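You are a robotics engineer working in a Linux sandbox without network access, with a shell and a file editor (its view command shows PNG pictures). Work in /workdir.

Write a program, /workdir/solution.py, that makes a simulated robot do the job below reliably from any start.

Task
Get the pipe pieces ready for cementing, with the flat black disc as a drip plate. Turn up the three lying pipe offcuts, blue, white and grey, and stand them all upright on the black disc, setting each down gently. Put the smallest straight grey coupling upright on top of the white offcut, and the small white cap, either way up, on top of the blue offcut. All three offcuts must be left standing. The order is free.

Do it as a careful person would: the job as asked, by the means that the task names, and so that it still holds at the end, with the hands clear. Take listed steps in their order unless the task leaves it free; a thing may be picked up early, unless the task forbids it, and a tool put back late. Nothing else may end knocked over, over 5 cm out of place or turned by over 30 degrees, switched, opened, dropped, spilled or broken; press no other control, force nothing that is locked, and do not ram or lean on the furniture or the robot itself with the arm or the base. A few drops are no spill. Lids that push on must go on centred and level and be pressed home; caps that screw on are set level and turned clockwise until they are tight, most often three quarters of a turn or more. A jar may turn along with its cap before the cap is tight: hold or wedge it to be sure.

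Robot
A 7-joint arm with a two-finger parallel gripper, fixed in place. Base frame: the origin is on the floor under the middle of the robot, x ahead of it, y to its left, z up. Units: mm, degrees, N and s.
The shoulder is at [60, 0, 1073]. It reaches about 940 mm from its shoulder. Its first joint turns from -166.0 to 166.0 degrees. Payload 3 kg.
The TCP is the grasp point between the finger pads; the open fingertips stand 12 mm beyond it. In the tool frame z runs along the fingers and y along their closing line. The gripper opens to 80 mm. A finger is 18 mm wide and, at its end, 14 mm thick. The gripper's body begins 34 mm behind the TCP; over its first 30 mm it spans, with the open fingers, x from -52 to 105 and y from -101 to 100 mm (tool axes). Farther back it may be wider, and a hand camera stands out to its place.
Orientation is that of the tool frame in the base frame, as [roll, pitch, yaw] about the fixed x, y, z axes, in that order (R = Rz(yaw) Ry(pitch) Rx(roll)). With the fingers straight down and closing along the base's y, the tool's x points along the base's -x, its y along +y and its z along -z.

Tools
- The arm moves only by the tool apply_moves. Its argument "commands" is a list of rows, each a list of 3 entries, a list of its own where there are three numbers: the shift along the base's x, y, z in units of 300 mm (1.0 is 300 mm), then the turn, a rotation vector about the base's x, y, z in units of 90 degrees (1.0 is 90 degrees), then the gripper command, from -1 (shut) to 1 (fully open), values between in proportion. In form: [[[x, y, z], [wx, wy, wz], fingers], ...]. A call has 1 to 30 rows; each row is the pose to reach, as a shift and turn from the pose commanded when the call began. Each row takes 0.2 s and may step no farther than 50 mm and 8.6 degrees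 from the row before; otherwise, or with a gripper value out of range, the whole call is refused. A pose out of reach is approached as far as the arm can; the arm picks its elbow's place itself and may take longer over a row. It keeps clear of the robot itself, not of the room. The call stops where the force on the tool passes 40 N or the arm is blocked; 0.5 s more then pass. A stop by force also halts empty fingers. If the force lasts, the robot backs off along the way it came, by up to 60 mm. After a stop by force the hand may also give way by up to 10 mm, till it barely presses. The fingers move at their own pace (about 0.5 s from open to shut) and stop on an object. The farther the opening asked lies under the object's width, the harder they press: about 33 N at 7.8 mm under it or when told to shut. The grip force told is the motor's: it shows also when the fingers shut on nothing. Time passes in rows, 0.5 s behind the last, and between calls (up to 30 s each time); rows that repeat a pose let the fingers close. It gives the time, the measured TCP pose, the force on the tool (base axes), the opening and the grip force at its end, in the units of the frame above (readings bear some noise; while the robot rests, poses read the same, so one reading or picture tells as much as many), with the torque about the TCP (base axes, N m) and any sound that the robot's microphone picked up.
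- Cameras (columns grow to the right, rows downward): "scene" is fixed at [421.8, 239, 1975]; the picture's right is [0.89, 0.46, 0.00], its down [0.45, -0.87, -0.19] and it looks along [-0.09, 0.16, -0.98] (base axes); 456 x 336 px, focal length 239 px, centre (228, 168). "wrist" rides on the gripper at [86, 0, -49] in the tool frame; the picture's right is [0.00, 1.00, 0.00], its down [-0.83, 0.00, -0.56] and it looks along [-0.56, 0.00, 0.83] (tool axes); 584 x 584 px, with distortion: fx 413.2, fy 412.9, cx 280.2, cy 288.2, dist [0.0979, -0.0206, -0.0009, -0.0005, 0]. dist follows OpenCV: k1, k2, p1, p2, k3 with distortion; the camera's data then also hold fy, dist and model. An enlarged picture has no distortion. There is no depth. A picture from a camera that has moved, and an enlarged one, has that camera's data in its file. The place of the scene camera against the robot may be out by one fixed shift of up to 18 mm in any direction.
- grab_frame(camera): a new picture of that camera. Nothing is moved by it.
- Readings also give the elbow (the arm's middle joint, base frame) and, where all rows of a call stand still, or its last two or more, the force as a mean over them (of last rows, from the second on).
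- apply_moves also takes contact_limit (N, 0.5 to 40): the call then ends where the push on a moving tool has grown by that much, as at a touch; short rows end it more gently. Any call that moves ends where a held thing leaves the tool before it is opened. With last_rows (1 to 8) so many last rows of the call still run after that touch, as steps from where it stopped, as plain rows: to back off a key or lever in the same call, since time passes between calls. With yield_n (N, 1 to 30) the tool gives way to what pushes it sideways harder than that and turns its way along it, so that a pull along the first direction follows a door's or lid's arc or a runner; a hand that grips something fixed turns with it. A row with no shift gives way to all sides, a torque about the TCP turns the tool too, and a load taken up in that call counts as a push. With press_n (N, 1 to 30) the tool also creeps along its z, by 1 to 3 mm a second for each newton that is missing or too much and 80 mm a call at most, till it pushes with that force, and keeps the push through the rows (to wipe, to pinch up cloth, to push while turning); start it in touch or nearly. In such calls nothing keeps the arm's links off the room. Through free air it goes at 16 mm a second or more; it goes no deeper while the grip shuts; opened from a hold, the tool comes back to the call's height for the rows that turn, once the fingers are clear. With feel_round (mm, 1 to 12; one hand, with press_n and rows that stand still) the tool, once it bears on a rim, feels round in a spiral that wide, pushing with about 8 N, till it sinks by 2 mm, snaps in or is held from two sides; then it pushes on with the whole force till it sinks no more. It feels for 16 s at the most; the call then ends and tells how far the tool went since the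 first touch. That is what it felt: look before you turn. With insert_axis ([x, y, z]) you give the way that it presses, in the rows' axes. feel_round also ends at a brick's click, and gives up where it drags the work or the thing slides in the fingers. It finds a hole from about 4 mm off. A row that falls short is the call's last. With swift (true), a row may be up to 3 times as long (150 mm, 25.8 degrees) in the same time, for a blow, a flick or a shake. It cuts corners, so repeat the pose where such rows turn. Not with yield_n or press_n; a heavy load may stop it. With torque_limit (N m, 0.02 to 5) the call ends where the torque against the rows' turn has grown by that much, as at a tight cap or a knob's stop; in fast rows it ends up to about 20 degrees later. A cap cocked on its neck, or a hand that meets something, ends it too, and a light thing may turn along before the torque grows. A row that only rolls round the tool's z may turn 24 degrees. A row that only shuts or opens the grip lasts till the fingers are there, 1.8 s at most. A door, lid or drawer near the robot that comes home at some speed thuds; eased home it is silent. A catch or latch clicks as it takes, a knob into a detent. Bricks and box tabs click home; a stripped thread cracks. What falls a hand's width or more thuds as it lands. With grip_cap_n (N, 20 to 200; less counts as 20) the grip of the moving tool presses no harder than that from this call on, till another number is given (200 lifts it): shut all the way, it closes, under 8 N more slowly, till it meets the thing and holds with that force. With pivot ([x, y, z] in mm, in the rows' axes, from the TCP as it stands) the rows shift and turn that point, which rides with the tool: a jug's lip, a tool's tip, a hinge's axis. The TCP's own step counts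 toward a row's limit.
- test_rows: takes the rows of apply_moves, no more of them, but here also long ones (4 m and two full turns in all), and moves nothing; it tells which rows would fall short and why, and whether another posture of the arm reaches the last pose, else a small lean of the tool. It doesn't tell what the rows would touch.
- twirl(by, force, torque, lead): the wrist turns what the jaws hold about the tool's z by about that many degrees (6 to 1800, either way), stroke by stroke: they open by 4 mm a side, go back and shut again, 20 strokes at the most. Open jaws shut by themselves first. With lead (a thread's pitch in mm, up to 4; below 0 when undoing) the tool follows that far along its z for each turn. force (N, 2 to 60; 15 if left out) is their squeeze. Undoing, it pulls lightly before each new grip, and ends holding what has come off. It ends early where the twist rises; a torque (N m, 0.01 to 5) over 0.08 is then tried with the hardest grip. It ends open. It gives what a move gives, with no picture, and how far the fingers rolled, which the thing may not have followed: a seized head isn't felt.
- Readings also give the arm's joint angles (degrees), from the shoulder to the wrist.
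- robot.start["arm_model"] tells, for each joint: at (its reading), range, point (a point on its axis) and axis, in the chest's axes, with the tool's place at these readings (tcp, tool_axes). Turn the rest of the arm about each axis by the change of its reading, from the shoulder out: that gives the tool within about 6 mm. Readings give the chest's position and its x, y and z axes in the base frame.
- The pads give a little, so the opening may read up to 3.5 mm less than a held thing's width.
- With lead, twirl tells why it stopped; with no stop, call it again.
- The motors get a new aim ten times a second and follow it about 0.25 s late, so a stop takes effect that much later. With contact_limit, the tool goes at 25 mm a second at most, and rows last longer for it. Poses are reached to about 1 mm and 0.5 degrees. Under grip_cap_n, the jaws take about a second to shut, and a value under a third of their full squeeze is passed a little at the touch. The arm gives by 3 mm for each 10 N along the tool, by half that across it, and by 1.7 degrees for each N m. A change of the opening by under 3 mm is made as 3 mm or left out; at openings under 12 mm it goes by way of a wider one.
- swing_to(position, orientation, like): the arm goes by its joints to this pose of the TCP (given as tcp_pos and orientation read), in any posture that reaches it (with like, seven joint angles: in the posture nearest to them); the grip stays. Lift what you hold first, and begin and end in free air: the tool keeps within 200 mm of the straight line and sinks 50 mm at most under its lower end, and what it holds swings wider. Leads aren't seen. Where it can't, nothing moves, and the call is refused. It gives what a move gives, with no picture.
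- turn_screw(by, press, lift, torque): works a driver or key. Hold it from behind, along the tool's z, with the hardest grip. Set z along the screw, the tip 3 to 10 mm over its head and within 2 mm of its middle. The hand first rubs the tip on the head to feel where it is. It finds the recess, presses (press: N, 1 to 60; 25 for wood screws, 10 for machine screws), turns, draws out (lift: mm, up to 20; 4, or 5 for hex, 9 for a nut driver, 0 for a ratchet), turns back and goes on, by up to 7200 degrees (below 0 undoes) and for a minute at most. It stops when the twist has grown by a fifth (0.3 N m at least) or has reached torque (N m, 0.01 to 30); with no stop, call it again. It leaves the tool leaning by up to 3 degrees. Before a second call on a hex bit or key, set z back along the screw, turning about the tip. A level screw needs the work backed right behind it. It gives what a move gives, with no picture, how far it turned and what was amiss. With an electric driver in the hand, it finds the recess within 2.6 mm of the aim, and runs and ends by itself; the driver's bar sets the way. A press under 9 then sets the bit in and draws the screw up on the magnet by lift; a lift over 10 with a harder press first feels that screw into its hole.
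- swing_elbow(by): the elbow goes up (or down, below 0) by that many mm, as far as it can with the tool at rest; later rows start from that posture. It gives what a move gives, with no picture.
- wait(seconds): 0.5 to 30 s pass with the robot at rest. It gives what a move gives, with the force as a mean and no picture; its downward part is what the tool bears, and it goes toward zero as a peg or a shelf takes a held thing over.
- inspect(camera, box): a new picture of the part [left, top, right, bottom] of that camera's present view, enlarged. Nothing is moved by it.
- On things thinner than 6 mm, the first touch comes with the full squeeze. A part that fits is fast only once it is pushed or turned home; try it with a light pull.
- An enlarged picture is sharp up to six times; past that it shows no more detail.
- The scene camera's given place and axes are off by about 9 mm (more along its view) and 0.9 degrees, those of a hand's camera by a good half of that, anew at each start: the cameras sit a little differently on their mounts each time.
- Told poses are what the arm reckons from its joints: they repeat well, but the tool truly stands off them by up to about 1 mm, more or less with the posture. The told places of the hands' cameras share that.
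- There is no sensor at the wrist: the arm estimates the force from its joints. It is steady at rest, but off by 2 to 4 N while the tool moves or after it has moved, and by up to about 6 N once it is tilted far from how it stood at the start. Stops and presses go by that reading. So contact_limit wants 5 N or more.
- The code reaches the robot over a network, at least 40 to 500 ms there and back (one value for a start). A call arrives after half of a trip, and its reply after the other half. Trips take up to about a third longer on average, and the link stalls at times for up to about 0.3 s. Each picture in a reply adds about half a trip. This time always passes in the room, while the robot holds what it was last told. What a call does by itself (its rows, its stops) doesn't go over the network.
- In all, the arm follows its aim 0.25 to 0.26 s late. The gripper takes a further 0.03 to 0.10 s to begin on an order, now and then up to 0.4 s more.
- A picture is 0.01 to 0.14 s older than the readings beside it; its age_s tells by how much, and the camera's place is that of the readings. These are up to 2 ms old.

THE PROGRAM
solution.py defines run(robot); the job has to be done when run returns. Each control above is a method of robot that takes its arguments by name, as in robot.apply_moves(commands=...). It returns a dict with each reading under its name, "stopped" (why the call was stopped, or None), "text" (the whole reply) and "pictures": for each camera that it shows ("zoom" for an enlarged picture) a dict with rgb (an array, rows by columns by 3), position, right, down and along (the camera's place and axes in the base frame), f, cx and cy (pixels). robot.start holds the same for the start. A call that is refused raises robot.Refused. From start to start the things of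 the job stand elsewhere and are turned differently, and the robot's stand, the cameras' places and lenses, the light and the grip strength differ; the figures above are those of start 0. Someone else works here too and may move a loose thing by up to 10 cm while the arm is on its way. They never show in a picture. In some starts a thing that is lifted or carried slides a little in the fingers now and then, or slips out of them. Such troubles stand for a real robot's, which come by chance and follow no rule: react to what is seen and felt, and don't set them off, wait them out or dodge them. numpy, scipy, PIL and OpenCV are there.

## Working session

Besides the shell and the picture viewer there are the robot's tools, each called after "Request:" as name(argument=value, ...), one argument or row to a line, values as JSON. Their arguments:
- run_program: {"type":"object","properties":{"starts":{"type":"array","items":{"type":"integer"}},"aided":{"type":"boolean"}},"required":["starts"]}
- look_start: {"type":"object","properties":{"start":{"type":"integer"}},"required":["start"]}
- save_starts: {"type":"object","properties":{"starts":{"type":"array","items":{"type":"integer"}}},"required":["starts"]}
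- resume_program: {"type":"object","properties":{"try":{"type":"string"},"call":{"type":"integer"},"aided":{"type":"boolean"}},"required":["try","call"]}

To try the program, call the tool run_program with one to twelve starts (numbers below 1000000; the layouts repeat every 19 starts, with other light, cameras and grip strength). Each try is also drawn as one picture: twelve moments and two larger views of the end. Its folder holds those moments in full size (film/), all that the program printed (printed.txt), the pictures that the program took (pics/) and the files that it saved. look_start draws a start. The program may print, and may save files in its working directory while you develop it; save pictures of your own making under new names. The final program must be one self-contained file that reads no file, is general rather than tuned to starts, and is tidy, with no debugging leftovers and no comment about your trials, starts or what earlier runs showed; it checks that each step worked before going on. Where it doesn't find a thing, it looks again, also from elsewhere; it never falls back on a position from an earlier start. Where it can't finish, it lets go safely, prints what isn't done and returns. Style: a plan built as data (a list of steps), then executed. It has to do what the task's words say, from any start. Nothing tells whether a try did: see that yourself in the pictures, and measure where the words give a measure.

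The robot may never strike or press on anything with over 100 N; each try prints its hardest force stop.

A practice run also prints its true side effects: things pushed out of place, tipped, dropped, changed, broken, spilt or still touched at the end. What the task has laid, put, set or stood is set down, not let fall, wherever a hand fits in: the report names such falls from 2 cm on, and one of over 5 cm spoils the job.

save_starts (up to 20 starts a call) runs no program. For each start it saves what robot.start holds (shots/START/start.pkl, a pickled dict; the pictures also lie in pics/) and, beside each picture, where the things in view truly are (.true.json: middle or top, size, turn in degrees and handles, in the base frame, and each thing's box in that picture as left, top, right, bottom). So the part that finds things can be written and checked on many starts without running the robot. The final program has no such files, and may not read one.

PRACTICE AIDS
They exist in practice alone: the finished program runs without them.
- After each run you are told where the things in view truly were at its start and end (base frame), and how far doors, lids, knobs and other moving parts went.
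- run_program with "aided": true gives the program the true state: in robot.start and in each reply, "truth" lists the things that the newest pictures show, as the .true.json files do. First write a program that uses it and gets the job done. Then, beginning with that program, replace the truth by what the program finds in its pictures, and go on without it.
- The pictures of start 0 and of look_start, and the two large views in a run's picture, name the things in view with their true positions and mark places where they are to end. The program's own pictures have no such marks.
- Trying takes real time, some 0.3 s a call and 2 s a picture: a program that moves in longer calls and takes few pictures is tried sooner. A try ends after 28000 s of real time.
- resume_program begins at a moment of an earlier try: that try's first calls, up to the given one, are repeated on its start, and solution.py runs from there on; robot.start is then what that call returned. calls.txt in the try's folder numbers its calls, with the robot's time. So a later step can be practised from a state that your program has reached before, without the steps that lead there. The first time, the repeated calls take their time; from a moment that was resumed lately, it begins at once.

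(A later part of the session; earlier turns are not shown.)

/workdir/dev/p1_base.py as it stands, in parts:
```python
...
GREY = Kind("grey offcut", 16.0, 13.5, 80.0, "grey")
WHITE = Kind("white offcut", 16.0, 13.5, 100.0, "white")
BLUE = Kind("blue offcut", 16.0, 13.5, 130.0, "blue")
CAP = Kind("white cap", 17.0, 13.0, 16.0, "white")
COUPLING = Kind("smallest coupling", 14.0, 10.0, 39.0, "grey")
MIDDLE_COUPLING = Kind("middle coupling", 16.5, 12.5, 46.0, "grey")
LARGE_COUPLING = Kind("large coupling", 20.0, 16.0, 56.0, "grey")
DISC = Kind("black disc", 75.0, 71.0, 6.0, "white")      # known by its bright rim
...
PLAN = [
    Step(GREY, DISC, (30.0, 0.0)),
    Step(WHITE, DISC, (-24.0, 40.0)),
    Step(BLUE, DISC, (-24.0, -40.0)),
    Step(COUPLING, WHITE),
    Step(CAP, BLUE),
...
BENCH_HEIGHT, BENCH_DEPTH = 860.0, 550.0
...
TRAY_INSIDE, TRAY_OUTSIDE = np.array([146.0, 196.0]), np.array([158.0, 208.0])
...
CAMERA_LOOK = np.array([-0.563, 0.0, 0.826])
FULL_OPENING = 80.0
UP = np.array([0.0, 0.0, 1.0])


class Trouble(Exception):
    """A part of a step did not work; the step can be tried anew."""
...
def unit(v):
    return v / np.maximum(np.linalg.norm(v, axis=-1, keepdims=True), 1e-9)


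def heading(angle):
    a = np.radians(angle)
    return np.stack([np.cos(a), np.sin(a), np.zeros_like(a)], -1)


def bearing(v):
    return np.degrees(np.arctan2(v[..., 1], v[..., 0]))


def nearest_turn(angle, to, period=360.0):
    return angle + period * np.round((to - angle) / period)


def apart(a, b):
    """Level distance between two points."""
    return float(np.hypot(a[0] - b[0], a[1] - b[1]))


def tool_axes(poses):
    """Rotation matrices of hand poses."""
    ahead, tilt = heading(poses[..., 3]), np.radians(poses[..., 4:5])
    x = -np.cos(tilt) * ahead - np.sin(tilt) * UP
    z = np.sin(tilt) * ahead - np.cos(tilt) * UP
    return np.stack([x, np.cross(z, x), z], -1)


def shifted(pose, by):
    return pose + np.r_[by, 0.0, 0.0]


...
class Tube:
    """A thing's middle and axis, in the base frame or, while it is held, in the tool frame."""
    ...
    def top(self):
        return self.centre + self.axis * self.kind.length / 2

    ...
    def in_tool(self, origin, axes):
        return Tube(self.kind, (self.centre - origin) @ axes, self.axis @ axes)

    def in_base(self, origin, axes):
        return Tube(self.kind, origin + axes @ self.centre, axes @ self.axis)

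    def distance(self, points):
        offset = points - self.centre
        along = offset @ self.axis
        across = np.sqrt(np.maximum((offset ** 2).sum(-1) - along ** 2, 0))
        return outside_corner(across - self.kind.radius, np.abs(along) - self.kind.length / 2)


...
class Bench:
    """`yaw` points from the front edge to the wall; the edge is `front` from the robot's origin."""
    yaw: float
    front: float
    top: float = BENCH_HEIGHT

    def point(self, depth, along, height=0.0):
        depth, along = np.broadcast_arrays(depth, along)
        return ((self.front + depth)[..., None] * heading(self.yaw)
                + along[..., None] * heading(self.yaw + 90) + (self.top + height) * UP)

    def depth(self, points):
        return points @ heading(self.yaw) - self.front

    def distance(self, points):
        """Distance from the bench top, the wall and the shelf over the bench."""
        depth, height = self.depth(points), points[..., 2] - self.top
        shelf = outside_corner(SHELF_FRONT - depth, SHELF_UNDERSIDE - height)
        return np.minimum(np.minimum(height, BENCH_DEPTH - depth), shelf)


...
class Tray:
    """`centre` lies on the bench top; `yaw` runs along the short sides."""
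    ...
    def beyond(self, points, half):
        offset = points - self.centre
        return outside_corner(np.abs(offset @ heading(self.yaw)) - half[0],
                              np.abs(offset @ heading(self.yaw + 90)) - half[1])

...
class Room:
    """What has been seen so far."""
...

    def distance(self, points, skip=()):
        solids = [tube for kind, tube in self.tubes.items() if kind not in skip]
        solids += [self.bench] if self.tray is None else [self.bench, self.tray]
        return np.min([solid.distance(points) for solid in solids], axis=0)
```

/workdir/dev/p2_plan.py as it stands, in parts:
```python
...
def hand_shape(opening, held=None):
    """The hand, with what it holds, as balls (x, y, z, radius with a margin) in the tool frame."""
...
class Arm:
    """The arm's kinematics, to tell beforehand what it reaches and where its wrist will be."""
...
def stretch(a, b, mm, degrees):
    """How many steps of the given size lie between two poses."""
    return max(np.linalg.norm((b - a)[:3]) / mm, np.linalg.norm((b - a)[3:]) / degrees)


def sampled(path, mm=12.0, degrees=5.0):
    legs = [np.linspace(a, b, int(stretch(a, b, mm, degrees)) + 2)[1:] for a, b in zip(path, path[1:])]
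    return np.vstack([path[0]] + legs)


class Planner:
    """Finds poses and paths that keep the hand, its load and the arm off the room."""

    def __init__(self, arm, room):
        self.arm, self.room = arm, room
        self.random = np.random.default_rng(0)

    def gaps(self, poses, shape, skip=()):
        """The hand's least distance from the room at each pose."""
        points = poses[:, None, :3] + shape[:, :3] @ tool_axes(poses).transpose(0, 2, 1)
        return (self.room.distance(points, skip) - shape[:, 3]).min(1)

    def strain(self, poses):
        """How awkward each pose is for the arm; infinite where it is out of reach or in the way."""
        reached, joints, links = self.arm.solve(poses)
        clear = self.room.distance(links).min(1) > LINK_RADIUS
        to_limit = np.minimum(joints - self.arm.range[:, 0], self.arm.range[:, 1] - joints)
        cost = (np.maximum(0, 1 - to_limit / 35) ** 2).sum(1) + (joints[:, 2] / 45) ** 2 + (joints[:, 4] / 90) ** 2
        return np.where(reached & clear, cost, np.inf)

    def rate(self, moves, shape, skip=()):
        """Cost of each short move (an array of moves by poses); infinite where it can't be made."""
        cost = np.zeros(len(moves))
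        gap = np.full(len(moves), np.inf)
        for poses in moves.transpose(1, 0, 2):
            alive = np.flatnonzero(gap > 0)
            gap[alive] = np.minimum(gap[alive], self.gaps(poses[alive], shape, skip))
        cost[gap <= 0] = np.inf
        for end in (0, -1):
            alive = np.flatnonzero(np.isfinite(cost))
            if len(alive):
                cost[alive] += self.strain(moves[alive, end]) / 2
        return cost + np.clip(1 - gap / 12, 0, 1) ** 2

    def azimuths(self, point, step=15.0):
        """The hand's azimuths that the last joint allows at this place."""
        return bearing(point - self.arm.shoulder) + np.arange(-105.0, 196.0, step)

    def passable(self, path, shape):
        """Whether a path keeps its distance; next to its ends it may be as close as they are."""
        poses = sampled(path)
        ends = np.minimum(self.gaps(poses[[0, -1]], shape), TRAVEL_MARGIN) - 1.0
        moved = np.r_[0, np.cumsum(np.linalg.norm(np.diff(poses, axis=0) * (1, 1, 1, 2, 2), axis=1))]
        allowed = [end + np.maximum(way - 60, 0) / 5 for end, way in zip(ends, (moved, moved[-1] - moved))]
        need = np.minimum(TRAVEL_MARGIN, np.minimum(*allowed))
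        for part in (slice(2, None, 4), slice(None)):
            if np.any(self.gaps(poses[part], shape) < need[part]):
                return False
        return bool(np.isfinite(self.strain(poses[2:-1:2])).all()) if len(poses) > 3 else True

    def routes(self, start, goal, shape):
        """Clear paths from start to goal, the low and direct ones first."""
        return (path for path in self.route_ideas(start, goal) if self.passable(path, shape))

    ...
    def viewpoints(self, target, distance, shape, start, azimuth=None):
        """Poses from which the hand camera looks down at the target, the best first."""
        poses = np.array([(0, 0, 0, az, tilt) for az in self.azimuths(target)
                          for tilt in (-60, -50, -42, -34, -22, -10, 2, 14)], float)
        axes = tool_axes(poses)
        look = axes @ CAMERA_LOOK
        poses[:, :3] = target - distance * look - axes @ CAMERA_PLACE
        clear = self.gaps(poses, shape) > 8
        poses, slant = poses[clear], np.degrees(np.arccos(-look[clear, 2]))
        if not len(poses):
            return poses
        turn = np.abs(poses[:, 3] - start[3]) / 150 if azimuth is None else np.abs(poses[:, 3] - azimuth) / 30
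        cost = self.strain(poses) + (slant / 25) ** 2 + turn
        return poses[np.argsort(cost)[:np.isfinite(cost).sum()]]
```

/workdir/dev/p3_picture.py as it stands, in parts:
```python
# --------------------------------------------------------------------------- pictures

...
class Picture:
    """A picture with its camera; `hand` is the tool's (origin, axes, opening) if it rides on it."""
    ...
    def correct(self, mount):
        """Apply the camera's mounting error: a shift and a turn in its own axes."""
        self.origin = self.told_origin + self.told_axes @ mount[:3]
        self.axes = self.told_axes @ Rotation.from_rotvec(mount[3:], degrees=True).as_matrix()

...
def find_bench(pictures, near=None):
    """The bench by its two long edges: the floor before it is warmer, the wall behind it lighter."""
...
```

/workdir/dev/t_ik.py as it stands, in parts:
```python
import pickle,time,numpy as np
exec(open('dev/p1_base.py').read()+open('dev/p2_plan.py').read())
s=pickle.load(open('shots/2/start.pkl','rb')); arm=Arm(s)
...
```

```bash
cd /workdir; python3 - <<'E'
s=open('dev/p1_base.py').read()
s=s.replace('''    top: float = BENCH_HEIGHT

''','''    top: float = BENCH_HEIGHT
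    doubt: float = 0.0

''')
s=s.replace('''        depth, height = self.depth(points), points[..., 2] - self.top
        shelf''','''        depth, height = self.depth(points) + self.doubt, points[..., 2] - self.top
        shelf''')
s=s[:s.index('    def distance(self, points, skip')]+'''    def distances(self, points):
        """The points' distances from each solid thing."""
        solids = [self.bench, self.tray, *self.tubes.values()]
        return np.array([solid.distance(points) for solid in solids if solid is not None])


'''
open('dev/p1_base.py','w').write(s)
s=open('dev/p2_plan.py').read()
a=s.index('    def gaps(');b=s.index('    def strain(')
s=s[:a]+'''    def gaps(self, poses, shape):
        """The hand's distance from each solid thing (rows) at each pose (columns)."""
        points = poses[:, None, :3] + shape[:, :3] @ tool_axes(poses).transpose(0, 2, 1)
        return (self.room.distances(points) - shape[:, 3]).min(2)

    def gap(self, poses, shape):
        return self.gaps(poses, shape).min(0)

'''+s[b:]
s=s.replace("self.room.distance(links).min(1)","self.room.distances(links).min((0, 2))")
a=s.index('    def rate(');b=s.index('    def azimuths(')
s=s[:a]+'''    def rate(self, outer, inner, shape):
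        """Cost of going straight between each outer and inner pose; infinite where that fails."""
        cost = self.strain(inner)
        for part in np.linspace(0, 1, 6):
            alive = np.flatnonzero(np.isfinite(cost))
            if not len(alive):
                break
            poses = inner[alive] + part * (outer - inner)[alive]
            gaps = self.gaps(poses, shape)
            cost[alive] += np.where(gaps.min(0) > 0, (np.clip(1 - gaps / 15, 0, 1) ** 2).sum(0), np.inf)
            if part == 1:
                cost[alive] = (cost[alive] + self.strain(poses)) / 2
        return cost

'''+s[b:]
s=s.replace("self.gaps(poses[[0, -1]], shape)","self.gap(poses[[0, -1]], shape)").replace("self.gaps(poses[part], shape)","self.gap(poses[part], shape)").replace("self.gaps(poses, shape) > 8","self.gap(poses, shape) > 8")
s=s.replace("return poses[np.argsort(cost)[:np.isfinite(cost).sum()]]","return poses[ranked(cost)]")
s=s.replace('''class Planner:''','''def ranked(cost):
    """Indices of the finite costs, the lowest first."""
    return np.argsort(cost)[:np.isfinite(cost).sum()]


class Planner:''')
s+='''# --------------------------------------------------------------------------- planning of grips

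HOVER = 65.0


@dataclass(frozen=True)
class Grip:
    """`lean` is the hand's tilt once the thing is upright, `depth` the pads' distance from its top."""
    lean: float
    depth: float
    opening: float


def grips(kind, leans):
    deepest = min(20.0, kind.length / 3.5, kind.length - 17.0)
    for spare, depth in ((14.0, deepest), (9.0, deepest * 0.7)):
        for lean in leans:
            yield Grip(lean, depth, 2 * kind.radius + spare)


def pick_poses(tube, grip, azimuths):
    """Hand poses that take the tube in this grip."""
    if tube.upright:
        tilt, ups = grip.lean, np.tile(UP, (len(azimuths), 1))
    else:
        side = 1.0 if grip.lean > 0 else -1.0
        tilt = grip.lean - 90 * side
        turns = bearing(tube.axis) + np.arange(-540.0, 541.0, 180.0)
        azimuths = turns[(turns >= azimuths[0]) & (turns <= azimuths[-1])]
        ups = side * heading(azimuths)
    places = tube.centre + ups * (tube.kind.length / 2 - grip.depth)
    ground = tube.centre[2] - (tube.kind.length / 2 if tube.upright else tube.kind.radius * FLAT)
    lowest = hand_shape(grip.opening)
    lowest = (lowest[:, :3] @ tool_axes(np.r_[0, 0, 0, 0, tilt])[2] - lowest[:, 3]).min()
    if tube.upright and tube.kind.length > 30:
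        lowest = -16.0
    places[:, 2] = np.maximum(places[:, 2], min(ground - lowest + 1.0, places[0, 2] + 7))
    return np.c_[places, azimuths, np.full(len(azimuths), tilt)]


def as_held(tube, grip, origin, axes):
    """The tube in the tool frame, its axis pointing to the end that is to be on top."""
    held = tube.in_tool(origin, axes)
    up = tool_axes(np.r_[0, 0, 0, 0, grip.lean])[2]
    axis = unit(held.axis * (1, 0, 1)) * np.sign(held.axis @ up)
    return Tube(tube.kind, held.centre * (1, 0, 1), axis)


def place_poses(held, centres, azimuths, upright=True):
    """Hand poses that bring the held thing's middle to these places, standing or lying."""
    tilt = np.degrees(np.arctan2(-held.axis[0], -held.axis[2]))
    if not upright:
        tilt -= 90 * np.sign(tilt)
    poses = np.c_[centres, azimuths, np.full(len(azimuths), tilt)]
    poses[:, :3] -= tool_axes(poses) @ held.centre
    return poses


def standoff(poses):
    """Where the hand waits before setting down, and goes afterwards: drawn back if it leans."""
    back = -45 * np.sign(poses[..., 4:5]) * heading(poses[..., 3]) + 16 * UP
    away = np.where(np.abs(poses[..., 4:5]) > 25, back, 50 * UP)
    return np.concatenate([poses[..., :3] + away, poses[..., 3:]], -1)


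'''
open('dev/p2_plan.py','w').write(s)
s=open('dev/p1_base.py').read()
s=s.replace("FULL_OPENING = 80.0\n","FULL_OPENING = 80.0\nFLAT = 0.95                                              # a lying tube's middle over its radius\n")
open('dev/p1_base.py','w').write(s)
E
cat > dev/p5_hand.py <<'E'
# --------------------------------------------------------------------------- moving the hand

class Hand:
    """The robot's hand: where it is, what it holds, and the calls that move it."""

    def __init__(self, robot):
        self.robot = robot
        self.opening = FULL_OPENING
        self.held = None
        self.mount = np.zeros(6)
        joints = robot.start["joint angles"]
        self.pose = np.r_[0, 0, 0, joints[0] - joints[6], 0]
        self.read(robot.start, self.pose)

    def read(self, reply, aim):
        self.origin = np.array(reply["tcp_pos"], float)
        self.axes = Rotation.from_euler("xyz", reply["orientation"], degrees=True).as_matrix()
        self.width = reply["grip_width"]
        azimuth = nearest_turn(bearing(self.axes[:, 1]) - 90, (self.pose[3] + aim[3]) / 2)
        tilt = np.degrees(np.arctan2(-self.axes[2, 0], -self.axes[2, 2]))
        self.pose = np.r_[self.origin, azimuth, tilt]

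    @property
    def shape(self):
        return hand_shape(self.opening if self.held is None else self.width, self.held)

    def rows(self, poses):
        turns = Rotation.from_matrix(tool_axes(poses) @ self.axes.T).as_rotvec(degrees=True)
        fingers = 2 * self.opening / FULL_OPENING - 1
        return [[((pose[:3] - self.origin) / 300).tolist(), (turn / 90).tolist(), fingers]
                for pose, turn in zip(poses, turns)]

    def send(self, rows, aim, **limits):
        """Run rows; tells why they stopped, if they did, and notices a lost load."""
        reply = self.robot.apply_moves(commands=rows, **limits)
        self.read(reply, aim)
        if self.held is not None and self.width < 2 * self.held.kind.radius - 8:
            kind, self.held = self.held.kind, None
            raise Trouble(f"the {kind.name} is no longer in the fingers")
        return reply["stopped"]

    def can_follow(self, path):
        poses = sampled(path, 400.0, 40.0)[1:]
        return len(poses) > 30 or "would fall short" not in self.robot.test_rows(commands=self.rows(poses))

    def follow(self, path, pace=1.0):
        """Go along a path, easing in and out of each leg."""
        pace *= 1.0 if self.held is None else 0.7
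        stops = sampled([self.pose, *path[1:]], 800 * pace, 140 * pace)
        for a, b in zip(stops, stops[1:]):
            steps = stretch(a, b, 36 * pace, 6.5 * pace)
            if steps < 0.02 and len(stops) > 2:
                continue
            count = int(steps) + 3
            speed = np.minimum(np.minimum(np.arange(count), np.arange(count)[::-1]) + 1, 3)
            parts = np.cumsum(speed) / speed.sum()
            stopped = self.send(self.rows(a + np.outer(parts, b - a)), b)
            if stopped or stretch(self.pose, b, 6.0, 3.0) > 1:
                raise Trouble(f"the arm did not get through ({stopped or 'out of reach'})")

    def settle_at(self, pose):
        """A short, slow move, repeated till the pose is met closely."""
        for _ in range(3):
            if stretch(self.pose, pose, 0.6, 0.5) < 1:
                break
            self.follow([self.pose, pose], 0.5)

    def feel_toward(self, pose, limit, step):
        """Go straight to the pose, but stop at a touch; tells whether there was one."""
        count = min(int(stretch(self.pose, pose, step, 1.0)) + 1, 30)
        poses = np.linspace(self.pose, pose, count + 1)[1:]
        return bool(self.send(self.rows(poses), pose, contact_limit=limit))

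    def set_fingers(self, opening):
        if opening != self.opening:
            self.opening = opening
            self.send([[[0, 0, 0], [0, 0, 0], 2 * opening / FULL_OPENING - 1]] * 2, self.pose)

    def picture(self):
        self.read(self.robot.wait(seconds=0.5), self.pose)
        data = self.robot.grab_frame(camera="wrist")["pictures"]["wrist"]
        picture = Picture(data, (self.origin, self.axes, self.width))
        picture.correct(self.mount)
        return picture


E
cat > dev/p6_job.py <<'E'
# --------------------------------------------------------------------------- doing the job

class Job:
    def __init__(self, robot):
        self.hand = Hand(robot)
        first = [Picture(data) for data in robot.start["pictures"].values()]
        self.room = Room(replace(find_bench(first), doubt=60.0))
        self.planner = Planner(Arm(robot.start), self.room)

    # ---- moving and looking

    def travel(self, goals):
        """Go to the first of these poses that there is a way to."""
        for goal in goals[:6]:
            for path in itertools.islice(self.planner.routes(self.hand.pose, goal, self.hand.shape), 4):
                if self.hand.can_follow(path):
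                    self.hand.follow(path)
                    return goal
        raise Trouble("found no clear way")

    def look_at(self, target, distance, azimuth=None):
        self.hand.set_fingers(FULL_OPENING)
        self.travel(self.planner.viewpoints(target, distance, self.hand.shape, self.hand.pose, azimuth))
        return self.hand.picture()

    # ---- choosing how to take a thing and where to put it

    def places_on_base(self, step):
        """Where the thing's middle may go, and how far each place is from the one wished for."""
        base = self.room.tubes[step.base]
        turns = np.arange(-180.0, 180.0, 15.0) if any(step.spot) else np.zeros(1)
        ahead = bearing(base.centre - self.planner.arm.shoulder) + turns
        feet = base.top + step.spot[0] * heading(ahead) + step.spot[1] * heading(ahead + 90)
        free = self.free_around(feet + 12 * UP, step.thing, step.base) > (40 if any(step.spot) else 0)
        return feet[free] + UP * step.thing.length / 2, np.abs(turns[free]) / 15

    def places_on_bench(self, tube):
        """Free places on the bench near the thing, to put it down and take it anew."""
        bench = self.room.bench
        feet = bench.point(np.arange(100.0, 340, 45)[:, None], np.arange(-540.0, 541, 45)).reshape(-1, 3)
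        free = self.free_around(feet + 3 * UP, tube.kind) - tube.kind.length / 2
        reach = np.linalg.norm((feet - self.planner.arm.shoulder)[:, :2], axis=1)
        cost = (np.linalg.norm((feet - tube.centre)[:, :2], axis=1) / 300 + np.abs(reach - 600) / 100
                + np.maximum(130 - free, 0) / 20)
        best = ranked(np.where(free > 40, cost, np.inf))[:12]
        return feet[best] + UP * (tube.kind.length / 2 if tube.upright else tube.kind.radius * FLAT), cost[best]

    def free_around(self, points, *ignored):
        """Distance from the points to the tray and to the other things."""
        free = [tube.distance(points) for kind, tube in self.room.tubes.items() if kind not in ignored]
        if self.room.tray is not None:
            free.append(self.room.tray.beyond(points, TRAY_OUTSIDE))
        return np.min(free + [np.full(len(points), np.inf)], axis=0)

    def ways_to_place(self, held, places, upright):
        """(middle, azimuth) pairs for setting the held thing down, the best first."""
        centres, costs = places
        ways = [(centre, azimuth, cost) for centre, cost in zip(centres, costs)
                for azimuth in self.planner.azimuths(centre)]
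        if not ways:
            return []
        centres, azimuths, costs = map(np.array, zip(*ways))
        poses = place_poses(held, centres, azimuths, upright)
        costs = costs + self.planner.rate(standoff(poses), poses, hand_shape(release_opening(held.kind)))
        return [(centres[i], azimuths[i]) for i in ranked(costs)]

    def choose_move(self, step):
        """A grip, poses to pick the thing in, and whether it can go to its base in that grip."""
        tube = self.room.tubes[step.thing]
        if not tube.upright:
            leans = (42, 46, 38, 52, 58, -60), (90, 75, 60)
        elif step.base == DISC:
            leans = (35, 45, -35, 20), (0, -20, 20, -40)
        else:
            leans = (-38, -30, -45), (8, 0, 16, -15, -30)
        for direct, choices in zip((True, False), leans):
            for grip in grips(tube.kind, choices):
                poses = pick_poses(tube, grip, self.planner.azimuths(tube.centre, 7.5))
                cost = self.planner.rate(poses + (0, 0, HOVER, 0, 0), poses, hand_shape(grip.opening))
                poses = poses[ranked(cost + np.abs(poses[:, 3] - self.hand.pose[3]) / 1000)]
                if len(poses):
                    held = as_held(tube, grip, poses[0, :3], tool_axes(poses[0]))
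                    places = self.places_on_base(step) if direct else self.places_on_bench(tube)
                    del self.room.tubes[step.thing]
                    ways = self.ways_to_place(held, places, direct or tube.upright)
                    self.room.tubes[step.thing] = tube
                    if ways:
                        return grip, poses, direct
        raise Trouble(f"found no way to take the {tube.kind.name}")

    # ---- picking and placing

    def pick(self, kind, grip, poses):
        hand, planned = self.hand, self.room.tubes[kind]
        hover = self.travel(poses + (0, 0, HOVER, 0, 0))
        tube = self.locate_in(hand.picture(), kind)
        if apart(tube.centre, planned.centre) > 8 or abs(tube.axis @ planned.axis) < 0.99:
            raise Trouble(f"the {kind.name} has been moved")
        poses = pick_poses(tube, grip, hover[3] + np.array([-20.0, 0.0, 20.0]))
        pose = poses[np.abs(poses[:, 3] - hover[3]).argmin()]
        hand.set_fingers(grip.opening)
        hand.settle_at(shifted(pose, 0.7 * HOVER * UP))
        if hand.feel_toward(pose, 10, 5.0):
            raise Trouble(f"the fingers met something over the {kind.name}")
        hand.settle_at(pose)
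        held = as_held(tube, grip, hand.origin, hand.axes)
        hand.set_fingers(0.0)
        if abs(hand.width - 2 * kind.radius + 1.5) > 3.5:
            raise Trouble(f"the fingers did not close on the {kind.name}")
        hand.held = held
        del self.room.tubes[kind]
        hand.follow([hand.pose, shifted(pose, 25 * UP)], 0.6)

    def set_down(self, places, upright, base=None):
        hand, kind = self.hand, self.hand.held.kind
        self.measure_load(hand.picture())
        ways = self.ways_to_place(hand.held, places, upright)
        if not ways:
            raise Trouble(f"found no place for the {kind.name}")
        goals = standoff(place_poses(hand.held, *map(np.array, zip(*ways)), upright))
        goal = self.travel(goals)
        centre, azimuth = ways[np.abs(goals - goal).sum(1).argmin()]
        picture = hand.picture()
        self.measure_load(picture)
        if base is not None:
            before = self.room.tubes[base]
            centre = centre + self.locate_in(picture, base).centre - before.centre
        pose = place_poses(hand.held, [centre], [azimuth], upright)[0]
        hand.settle_at(shifted(pose, 12 * UP))
        self.measure_load(hand.picture())
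        pose = place_poses(hand.held, [centre], [azimuth], upright)[0]
        hand.settle_at(shifted(pose, 5 * UP))
        touched = hand.feel_toward(shifted(pose, -4 * UP), 5, 0.8)
        print("   touch", touched, (hand.pose - pose).round(1))
        held = hand.held.in_base(hand.origin, hand.axes)
        self.room.tubes[kind] = Tube(kind, centre, UP if upright else unit(held.axis * (1, 1, 0)))
        hand.held = None
        hand.set_fingers(release_opening(kind))
        hand.follow([hand.pose, standoff(hand.pose)], 0.5)
        self.locate_in(hand.picture(), kind)


def release_opening(kind):
    return 2 * kind.radius + 13.0


E
cat > dev/aided.py <<'E'
import pickle, time
KINDS={(32,100):WHITE,(32,80):GREY,(32,130):BLUE,(34,16):CAP,(28,39):COUPLING,(33,46):MIDDLE_COUPLING,(40,56):LARGE_COUPLING,(150,6):DISC}
class Spy:
    def __init__(s,robot): s.r=robot; s.start=robot.start; s.Refused=robot.Refused; s.truth={}; s.note(robot.start); s.log=[]; s.tag=''
    def note(s,r):
        for t in r.get('truth',[]):
            k=KINDS.get((int(t['size'][0]),int(t['size'][2])))
            if k: s.truth[k.name]=t
            if t['name']=='parts tray': s.truth['tray']=t
    def __getattr__(s,n):
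        def f(**k):
            r=getattr(s.r,n)(**k); s.note(r)
            if n=='grab_frame': s.log.append(dict(data=r['pictures']['wrist'],last=s.last,truth=dict(s.truth),held=s.job.hand.held and (s.job.hand.held.kind.name,s.job.hand.held.centre,s.job.hand.held.axis),tag=s.tag))
            elif n=='test_rows':
                if 'would fall short' in r: print('   TEST',r['text'])
            else:
                s.last={a:r[a] for a in ('tcp_pos','orientation','grip_width','joint angles')}
                if n=='apply_moves': print('    ',r['time_s'],len(k['commands']),r['tcp_pos'],r['orientation'],r['force'],r['grip_width'],r['joint angles'],r['stopped'] or '',[ (a,r[a]) for a in r if a not in ('stopped','text','time_s','tcp_pos','orientation','force','ft_torque','grip_width','grip_force','joint angles','elbow',"joints allow a turn about the tool's z of",'chest position','chest axes','truth','pictures')] or '')
            return r
        return f
def true_tube(kind,t):
    if t['tilt']<45 or t['tilt']>135: return Tube(kind,np.array(t['centre']),UP)
    return Tube(kind,np.array(t['centre']),heading(np.array(t['yaw']+90.0)))
class AidedJob(Job):
    def locate_in(s,picture,kind):
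        t=s.hand.robot.truth[kind.name]; print('   TRUE',kind.name,t['centre'],t['yaw'],t['tilt'])
        s.room.tubes[kind]=true_tube(kind,t); return s.room.tubes[kind]
    def measure_load(s,picture):
        h=s.hand; t=h.robot.truth[h.held.kind.name]; c=(np.array(t['centre'])-h.origin)@h.axes
        print('   LOAD true-believed',(c-h.held.centre).round(1),t['tilt'],np.degrees(np.arccos((h.axes@h.held.axis)[2])).round(1))
def run(robot):
    spy=Spy(robot); job=AidedJob(spy); spy.job=job
    try:
        spy.tag='survey'
        for v in (-420,-140,140,420): job.look_at(job.room.bench.point(250.,float(v)),420.)
        job.room.bench=find_bench([Picture(l['data']) for l in spy.log],job.room.bench); print(job.room.bench)
        for k in KINDS.values():
            if k.name in spy.truth: job.locate_in(None,k)
        t=spy.truth['tray']; job.room.tray=Tray(np.r_[t['centre'][:2],860.],t['yaw'])
        spy.tag='calib'; c=job.room.tubes[CAP].top; b=bearing(c-job.planner.arm.shoulder)
        for az,d in ((-90,260),(-20,130),(60,150),(150,130)): job.look_at(c,d,b+az)
        for step in PLAN:
            for attempt in range(4):
                try:
                    spy.tag='look '+step.thing.name
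                    job.locate_in(job.look_at(job.room.tubes[step.thing].centre,260.),step.thing)
                    t0=time.time(); grip,poses,direct=job.choose_move(step); print(step.thing.name,grip,poses[0].round(),direct,round(time.time()-t0,1))
                    tube=job.room.tubes[step.thing]
                    spy.tag='pick '+step.thing.name
                    job.pick(step.thing,grip,poses)
                    spy.tag='place '+step.thing.name
                    if direct: job.set_down(job.places_on_base(step),True,step.base); break
                    else: job.set_down(job.places_on_bench(tube),tube.upright)
                except Trouble as e:
                    print('TROUBLE',e)
                    if job.hand.held is not None: return
                    job.hand.set_fingers(50.); job.hand.follow([job.hand.pose,standoff(job.hand.pose)])
                    job.hand.picture()
                    for k in KINDS.values(): job.locate_in(None,k)
        spy.tag='final'; job.look_at(job.room.tubes[DISC].centre+100*UP,220.)
    finally:
        pickle.dump(spy.log,open('log.pkl','wb'))
E
cat dev/p[1-6]_*.py dev/aided.py > solution.py; python3 -m py_compile solution.py
```

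```text
(no output)
```

Request:
run_program(
  starts=[12],
  aided=true,
)

```text
start 12: the program crashed; ended at 17 s after 14 calls; force stops 0; side effects: none; picture: runs/007_start12/film.png
truly, at the start (base frame, mm): pipe offcut middle [510.0, -110.0, 875.0], turned -90.0 degrees; reactor disc middle [684.0, -300.0, 863.0], turned 41.0 degrees; pipe coupling middle [581.0, 351.0, 884.0], turned 179.0 degrees; pipe offcut middle [520.0, -280.0, 875.0], turned -90.0 degrees; pipe offcut middle [495.0, -450.0, 875.0], turned -90.0 degrees; end cap middle [425.0, 19.0, 868.0], turned 79.0 degrees; pipe coupling middle [523.0, 340.0, 887.0], turned -166.0 degrees; pipe coupling middle [591.0, 279.0, 892.0], turned -176.0 degrees; parts tray middle [620.0, 220.0, 915.0], turned -177.0 degrees; pipe elbow middle [674.0, 344.0, 877.0], turned -171.0 degrees; pipe elbow middle [688.0, 238.0, 880.0], turned 177.0 degrees; pipe elbow middle [686.0, 145.0, 883.0], turned -167.0 degrees; small parts bin middle [875.0, 230.0, 1200.0], turned -180.0 degrees; small parts bin middle [875.0, 120.0, 1200.0], turned -180.0 degrees; thread tape middle [875.0, 120.0, 1182.0], turned 124.0 degrees
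truly, at the end (base frame, mm): pipe offcut middle [510.0, -110.0, 875.0], turned -90.0 degrees; reactor disc middle [684.0, -300.0, 863.0], turned 41.0 degrees; pipe coupling middle [581.0, 351.0, 884.0], turned 179.0 degrees; pipe offcut middle [520.0, -280.0, 875.0], turned -90.0 degrees; pipe offcut middle [495.0, -450.0, 875.0], turned -90.0 degrees; end cap middle [425.0, 19.0, 868.0], turned 79.0 degrees; dust cloth middle [894.0, 562.0, 1138.0], its own corners [[875.0, 677.0, 760.0], [855.0, 462.0, 778.0], [933.0, 439.0, 768.0], [892.0, 673.0, 775.0]], 4% lying open; pipe coupling middle [523.0, 340.0, 887.0], turned -166.0 degrees; pipe elbow middle [674.0, 344.0, 877.0], turned -171.0 degrees; pipe coupling middle [591.0, 279.0, 892.0], turned -176.0 degrees; small parts bin middle [875.0, 230.0, 1200.0], turned -180.0 degrees; parts tray middle [620.0, 220.0, 915.0], turned -177.0 degrees; pipe elbow middle [688.0, 238.0, 880.0], turned 177.0 degrees; small parts bin middle [875.0, 120.0, 1200.0], turned -180.0 degrees; thread tape middle [875.0, 120.0, 1182.0], turned 124.0 degrees; pipe elbow middle [686.0, 145.0, 883.0], turned -167.0 degrees
     5.6 21 [627.4, -379.2, 1191.3] [-180.0, -34.0, -81.0] [-0.6, -0.1, 0.8] 80.0 [1.7, 11.5, -32.9, 96.7, -24.6, 54.0, -117.4]  
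     9.4 10 [622.0, -99.6, 1190.5] [179.9, -34.1, -73.7] [1.6, -1.4, 0.7] 80.0 [17.2, -5.6, -17.4, 112.6, -37.7, 66.9, -93.1]  
     13.3 10 [624.2, 181.0, 1191.3] [180.0, -33.9, -76.3] [-0.4, -0.4, -1.0] 80.0 [36.2, 9.4, -8.5, 91.9, -31.4, 88.3, -72.4]  
Traceback (most recent call last):
  File "solution.py", line 848, in run
    for v in (-420,-140,140,420): job.look_at(job.room.bench.point(250.,float(v)),420.)
                                  ~~~~~~~~~~~^^^^^^^^^^^^^^^^^^^^^^^^^^^^^^^^^^^^^^^^^^
  File "solution.py", line 690, in look_at
    self.travel(self.planner.viewpoints(target, distance, self.hand.shape, self.hand.pose, azimuth))
    ~~~~~~~~~~~^^^^^^^^^^^^^^^^^^^^^^^^^^^^^^^^^^^^^^^^^^^^^^^^^^^^^^^^^^^^^^^^^^^^^^^^^^^^^^^^^^^^^
  File "solution.py", line 684, in travel
    self.hand.follow(path)
    ~~~~~~~~~~~~~~~~^^^^^^
  File "solution.py", line 638, in follow
    stopped = self.send(self.rows(a + np.outer(parts, b - a)), b)
  File "solution.py", line 616, in send
    reply = self.robot.apply_moves(commands=rows, **limits)
  File "solution.py", line 825, in f
    r=getattr(s.r,n)(**k); s.note(r)
                           ~~~~~~^^^
  File "solution.py", line 820, in note
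    k=KINDS.get((int(t['size'][0]),int(t['size'][2])))
                     ~^^^^^^^^
KeyError: 'size'
```

```bash
cd /workdir; sed -i "s/k=KINDS.get((int(t\['size'\]\[0\]),int(t\['size'\]\[2\])))/k='size' in t and KINDS.get((int(t['size'][0]),int(t['size'][2])))/" dev/aided.py
sed -i "s/if n=='apply_moves': print(\(.*\))$/if n=='apply_moves': print(\1,file=CALLS)/; s/^class Spy:/CALLS=open('moves.txt','w',buffering=1)\nclass Spy:/" dev/aided.py
cat dev/p[1-6]_*.py dev/aided.py > solution.py; python3 -m py_compile solution.py; wc -l dev/p*.py
```

```text
  215 dev/p1_base.py
  274 dev/p2_plan.py
   92 dev/p3_picture.py
   86 dev/p5_hand.py
  146 dev/p6_job.py
  813 total
```

Request:
run_program(
  starts=[12],
  aided=true,
)

```text
start 12: the program crashed; ended at 21 s after 40 calls; force stops 0; side effects: none; picture: runs/008_start12/film.png
truly, at the start (base frame, mm): pipe offcut middle [510.0, -110.0, 875.0], turned -90.0 degrees; reactor disc middle [684.0, -300.0, 863.0], turned 41.0 degrees; pipe coupling middle [581.0, 351.0, 884.0], turned 179.0 degrees; pipe offcut middle [520.0, -280.0, 875.0], turned -90.0 degrees; pipe offcut middle [495.0, -450.0, 875.0], turned -90.0 degrees; end cap middle [425.0, 19.0, 868.0], turned 79.0 degrees; pipe coupling middle [523.0, 340.0, 887.0], turned -166.0 degrees; pipe coupling middle [591.0, 279.0, 892.0], turned -176.0 degrees; parts tray middle [620.0, 220.0, 915.0], turned -177.0 degrees; pipe elbow middle [674.0, 344.0, 877.0], turned -171.0 degrees; pipe elbow middle [688.0, 238.0, 880.0], turned 177.0 degrees; pipe elbow middle [686.0, 145.0, 883.0], turned -167.0 degrees; small parts bin middle [875.0, 230.0, 1200.0], turned -180.0 degrees; small parts bin middle [875.0, 120.0, 1200.0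], turned -180.0 degrees; thread tape middle [875.0, 120.0, 1182.0], turned 124.0 degrees
truly, at the end (base frame, mm): pipe offcut middle [510.0, -110.0, 875.0], turned -90.0 degrees; reactor disc middle [684.0, -300.0, 863.0], turned 41.0 degrees; pipe coupling middle [581.0, 351.0, 884.0], turned 179.0 degrees; pipe offcut middle [520.0, -280.0, 875.0], turned -90.0 degrees; pipe offcut middle [495.0, -450.0, 875.0], turned -90.0 degrees; end cap middle [425.0, 19.0, 868.0], turned 79.0 degrees; dust cloth middle [894.0, 562.0, 1138.0], its own corners [[875.0, 677.0, 760.0], [855.0, 462.0, 778.0], [933.0, 439.0, 768.0], [892.0, 673.0, 775.0]], 4% lying open; pipe coupling middle [523.0, 340.0, 887.0], turned -166.0 degrees; pipe elbow middle [674.0, 344.0, 877.0], turned -171.0 degrees; pipe coupling middle [591.0, 279.0, 892.0], turned -176.0 degrees; small parts bin middle [875.0, 230.0, 1200.0], turned -180.0 degrees; parts tray middle [620.0, 220.0, 915.0], turned -177.0 degrees; pipe elbow middle [688.0, 238.0, 880.0], turned 177.0 degrees; small parts bin middle [875.0, 120.0, 1200.0], turned -180.0 degrees; thread tape middle [875.0, 120.0, 1182.0], turned 124.0 degrees; pipe elbow middle [686.0, 145.0, 883.0], turned -167.0 degrees
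 the shoulder); short by 10.0 mm and 31.0 degrees; another posture of the arm reaches the last pose)
   TEST would fall short: row 8, 9, 10 (row 8: joint 2, 7 at its end (1 is at the shoulder); short by 13.0 mm and 39.0 degrees; another posture of the arm reaches the last pose)
   TEST would fall short: row 5 (row 5: joint 2, 7 at its end (1 is at the shoulder); short by 14.0 mm and 41.0 degrees; another posture of the arm reaches the last pose)
   TEST would fall short: row 7, 8, 9 (row 7: joint 2, 7 at its end (1 is at the shoulder); short by 14.0 mm and 40.0 degrees; another posture of the arm reaches the last pose)
   TEST would fall short: row 7, 8, 9 (row 7: joint 2, 7 at its end (1 is at the shoulder); short by 10.0 mm and 30.0 degrees; another posture of the arm reaches the last pose)
   TEST would fall short: row 7, 8, 9 (row 7: joint 2, 7 at its end (1 is at the shoulder); short by 14.0 mm and 39.0 degrees; another posture of the arm reaches the last pose)
   TEST would fall short: row 5 (row 5: joint 2, 7 at its end (1 is at the shoulder); short by 17.0 mm and 46.0 degrees; another posture of the arm reaches the last pose)
   TEST would fall short: row 7, 8, 9 (row 7: joint 2, 7 at its end (1 is at the shoulder); short by 18.0 mm and 45.0 degrees; another posture of the arm reaches the last pose)
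   TEST would fall short: row 7, 8, 9 (row 7: joint 2, 7 at its end (1 is at the shoulder); short by 13.0 mm and 36.0 degrees; another posture of the arm reaches the last pose)
   TEST would fall short: row 7, 8, 9 (row 7: joint 2, 7 at its end (1 is at the shoulder); short by 17.0 mm and 45.0 degrees; another posture of the arm reaches the last pose)
Traceback (most recent call last):
  File "solution.py", line 855, in run
    for az,d in ((-90,260),(-20,130),(60,150),(150,130)): job.look_at(c,d,b+az)
                                                          ~~~~~~~~~~~^^^^^^^^^^
  File "solution.py", line 690, in look_at
    self.travel(self.planner.viewpoints(target, distance, self.hand.shape, self.hand.pose, azimuth))
    ~~~~~~~~~~~^^^^^^^^^^^^^^^^^^^^^^^^^^^^^^^^^^^^^^^^^^^^^^^^^^^^^^^^^^^^^^^^^^^^^^^^^^^^^^^^^^^^^
  File "solution.py", line 686, in travel
    raise Trouble("found no clear way")
<run_path>.Trouble: found no clear way
```

```bash
cd /workdir; ls; ls dev runs; wc -l dev/*.py
```

```text
__pycache__
dev
pics
runs
shots
solution.py
start0
dev:
aided.py
m1.py
p1_base.py
p2_plan.py
p3_picture.py
p5_hand.py
p6_job.py
t_bench.py
t_ik.py

runs:
002_start12
003_start2
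007_start12
008_start12
   63 dev/aided.py
   56 dev/m1.py
  215 dev/p1_base.py
  274 dev/p2_plan.py
   92 dev/p3_picture.py
   86 dev/p5_hand.py
  146 dev/p6_job.py
    8 dev/t_bench.py
    7 dev/t_ik.py
  947 total
```

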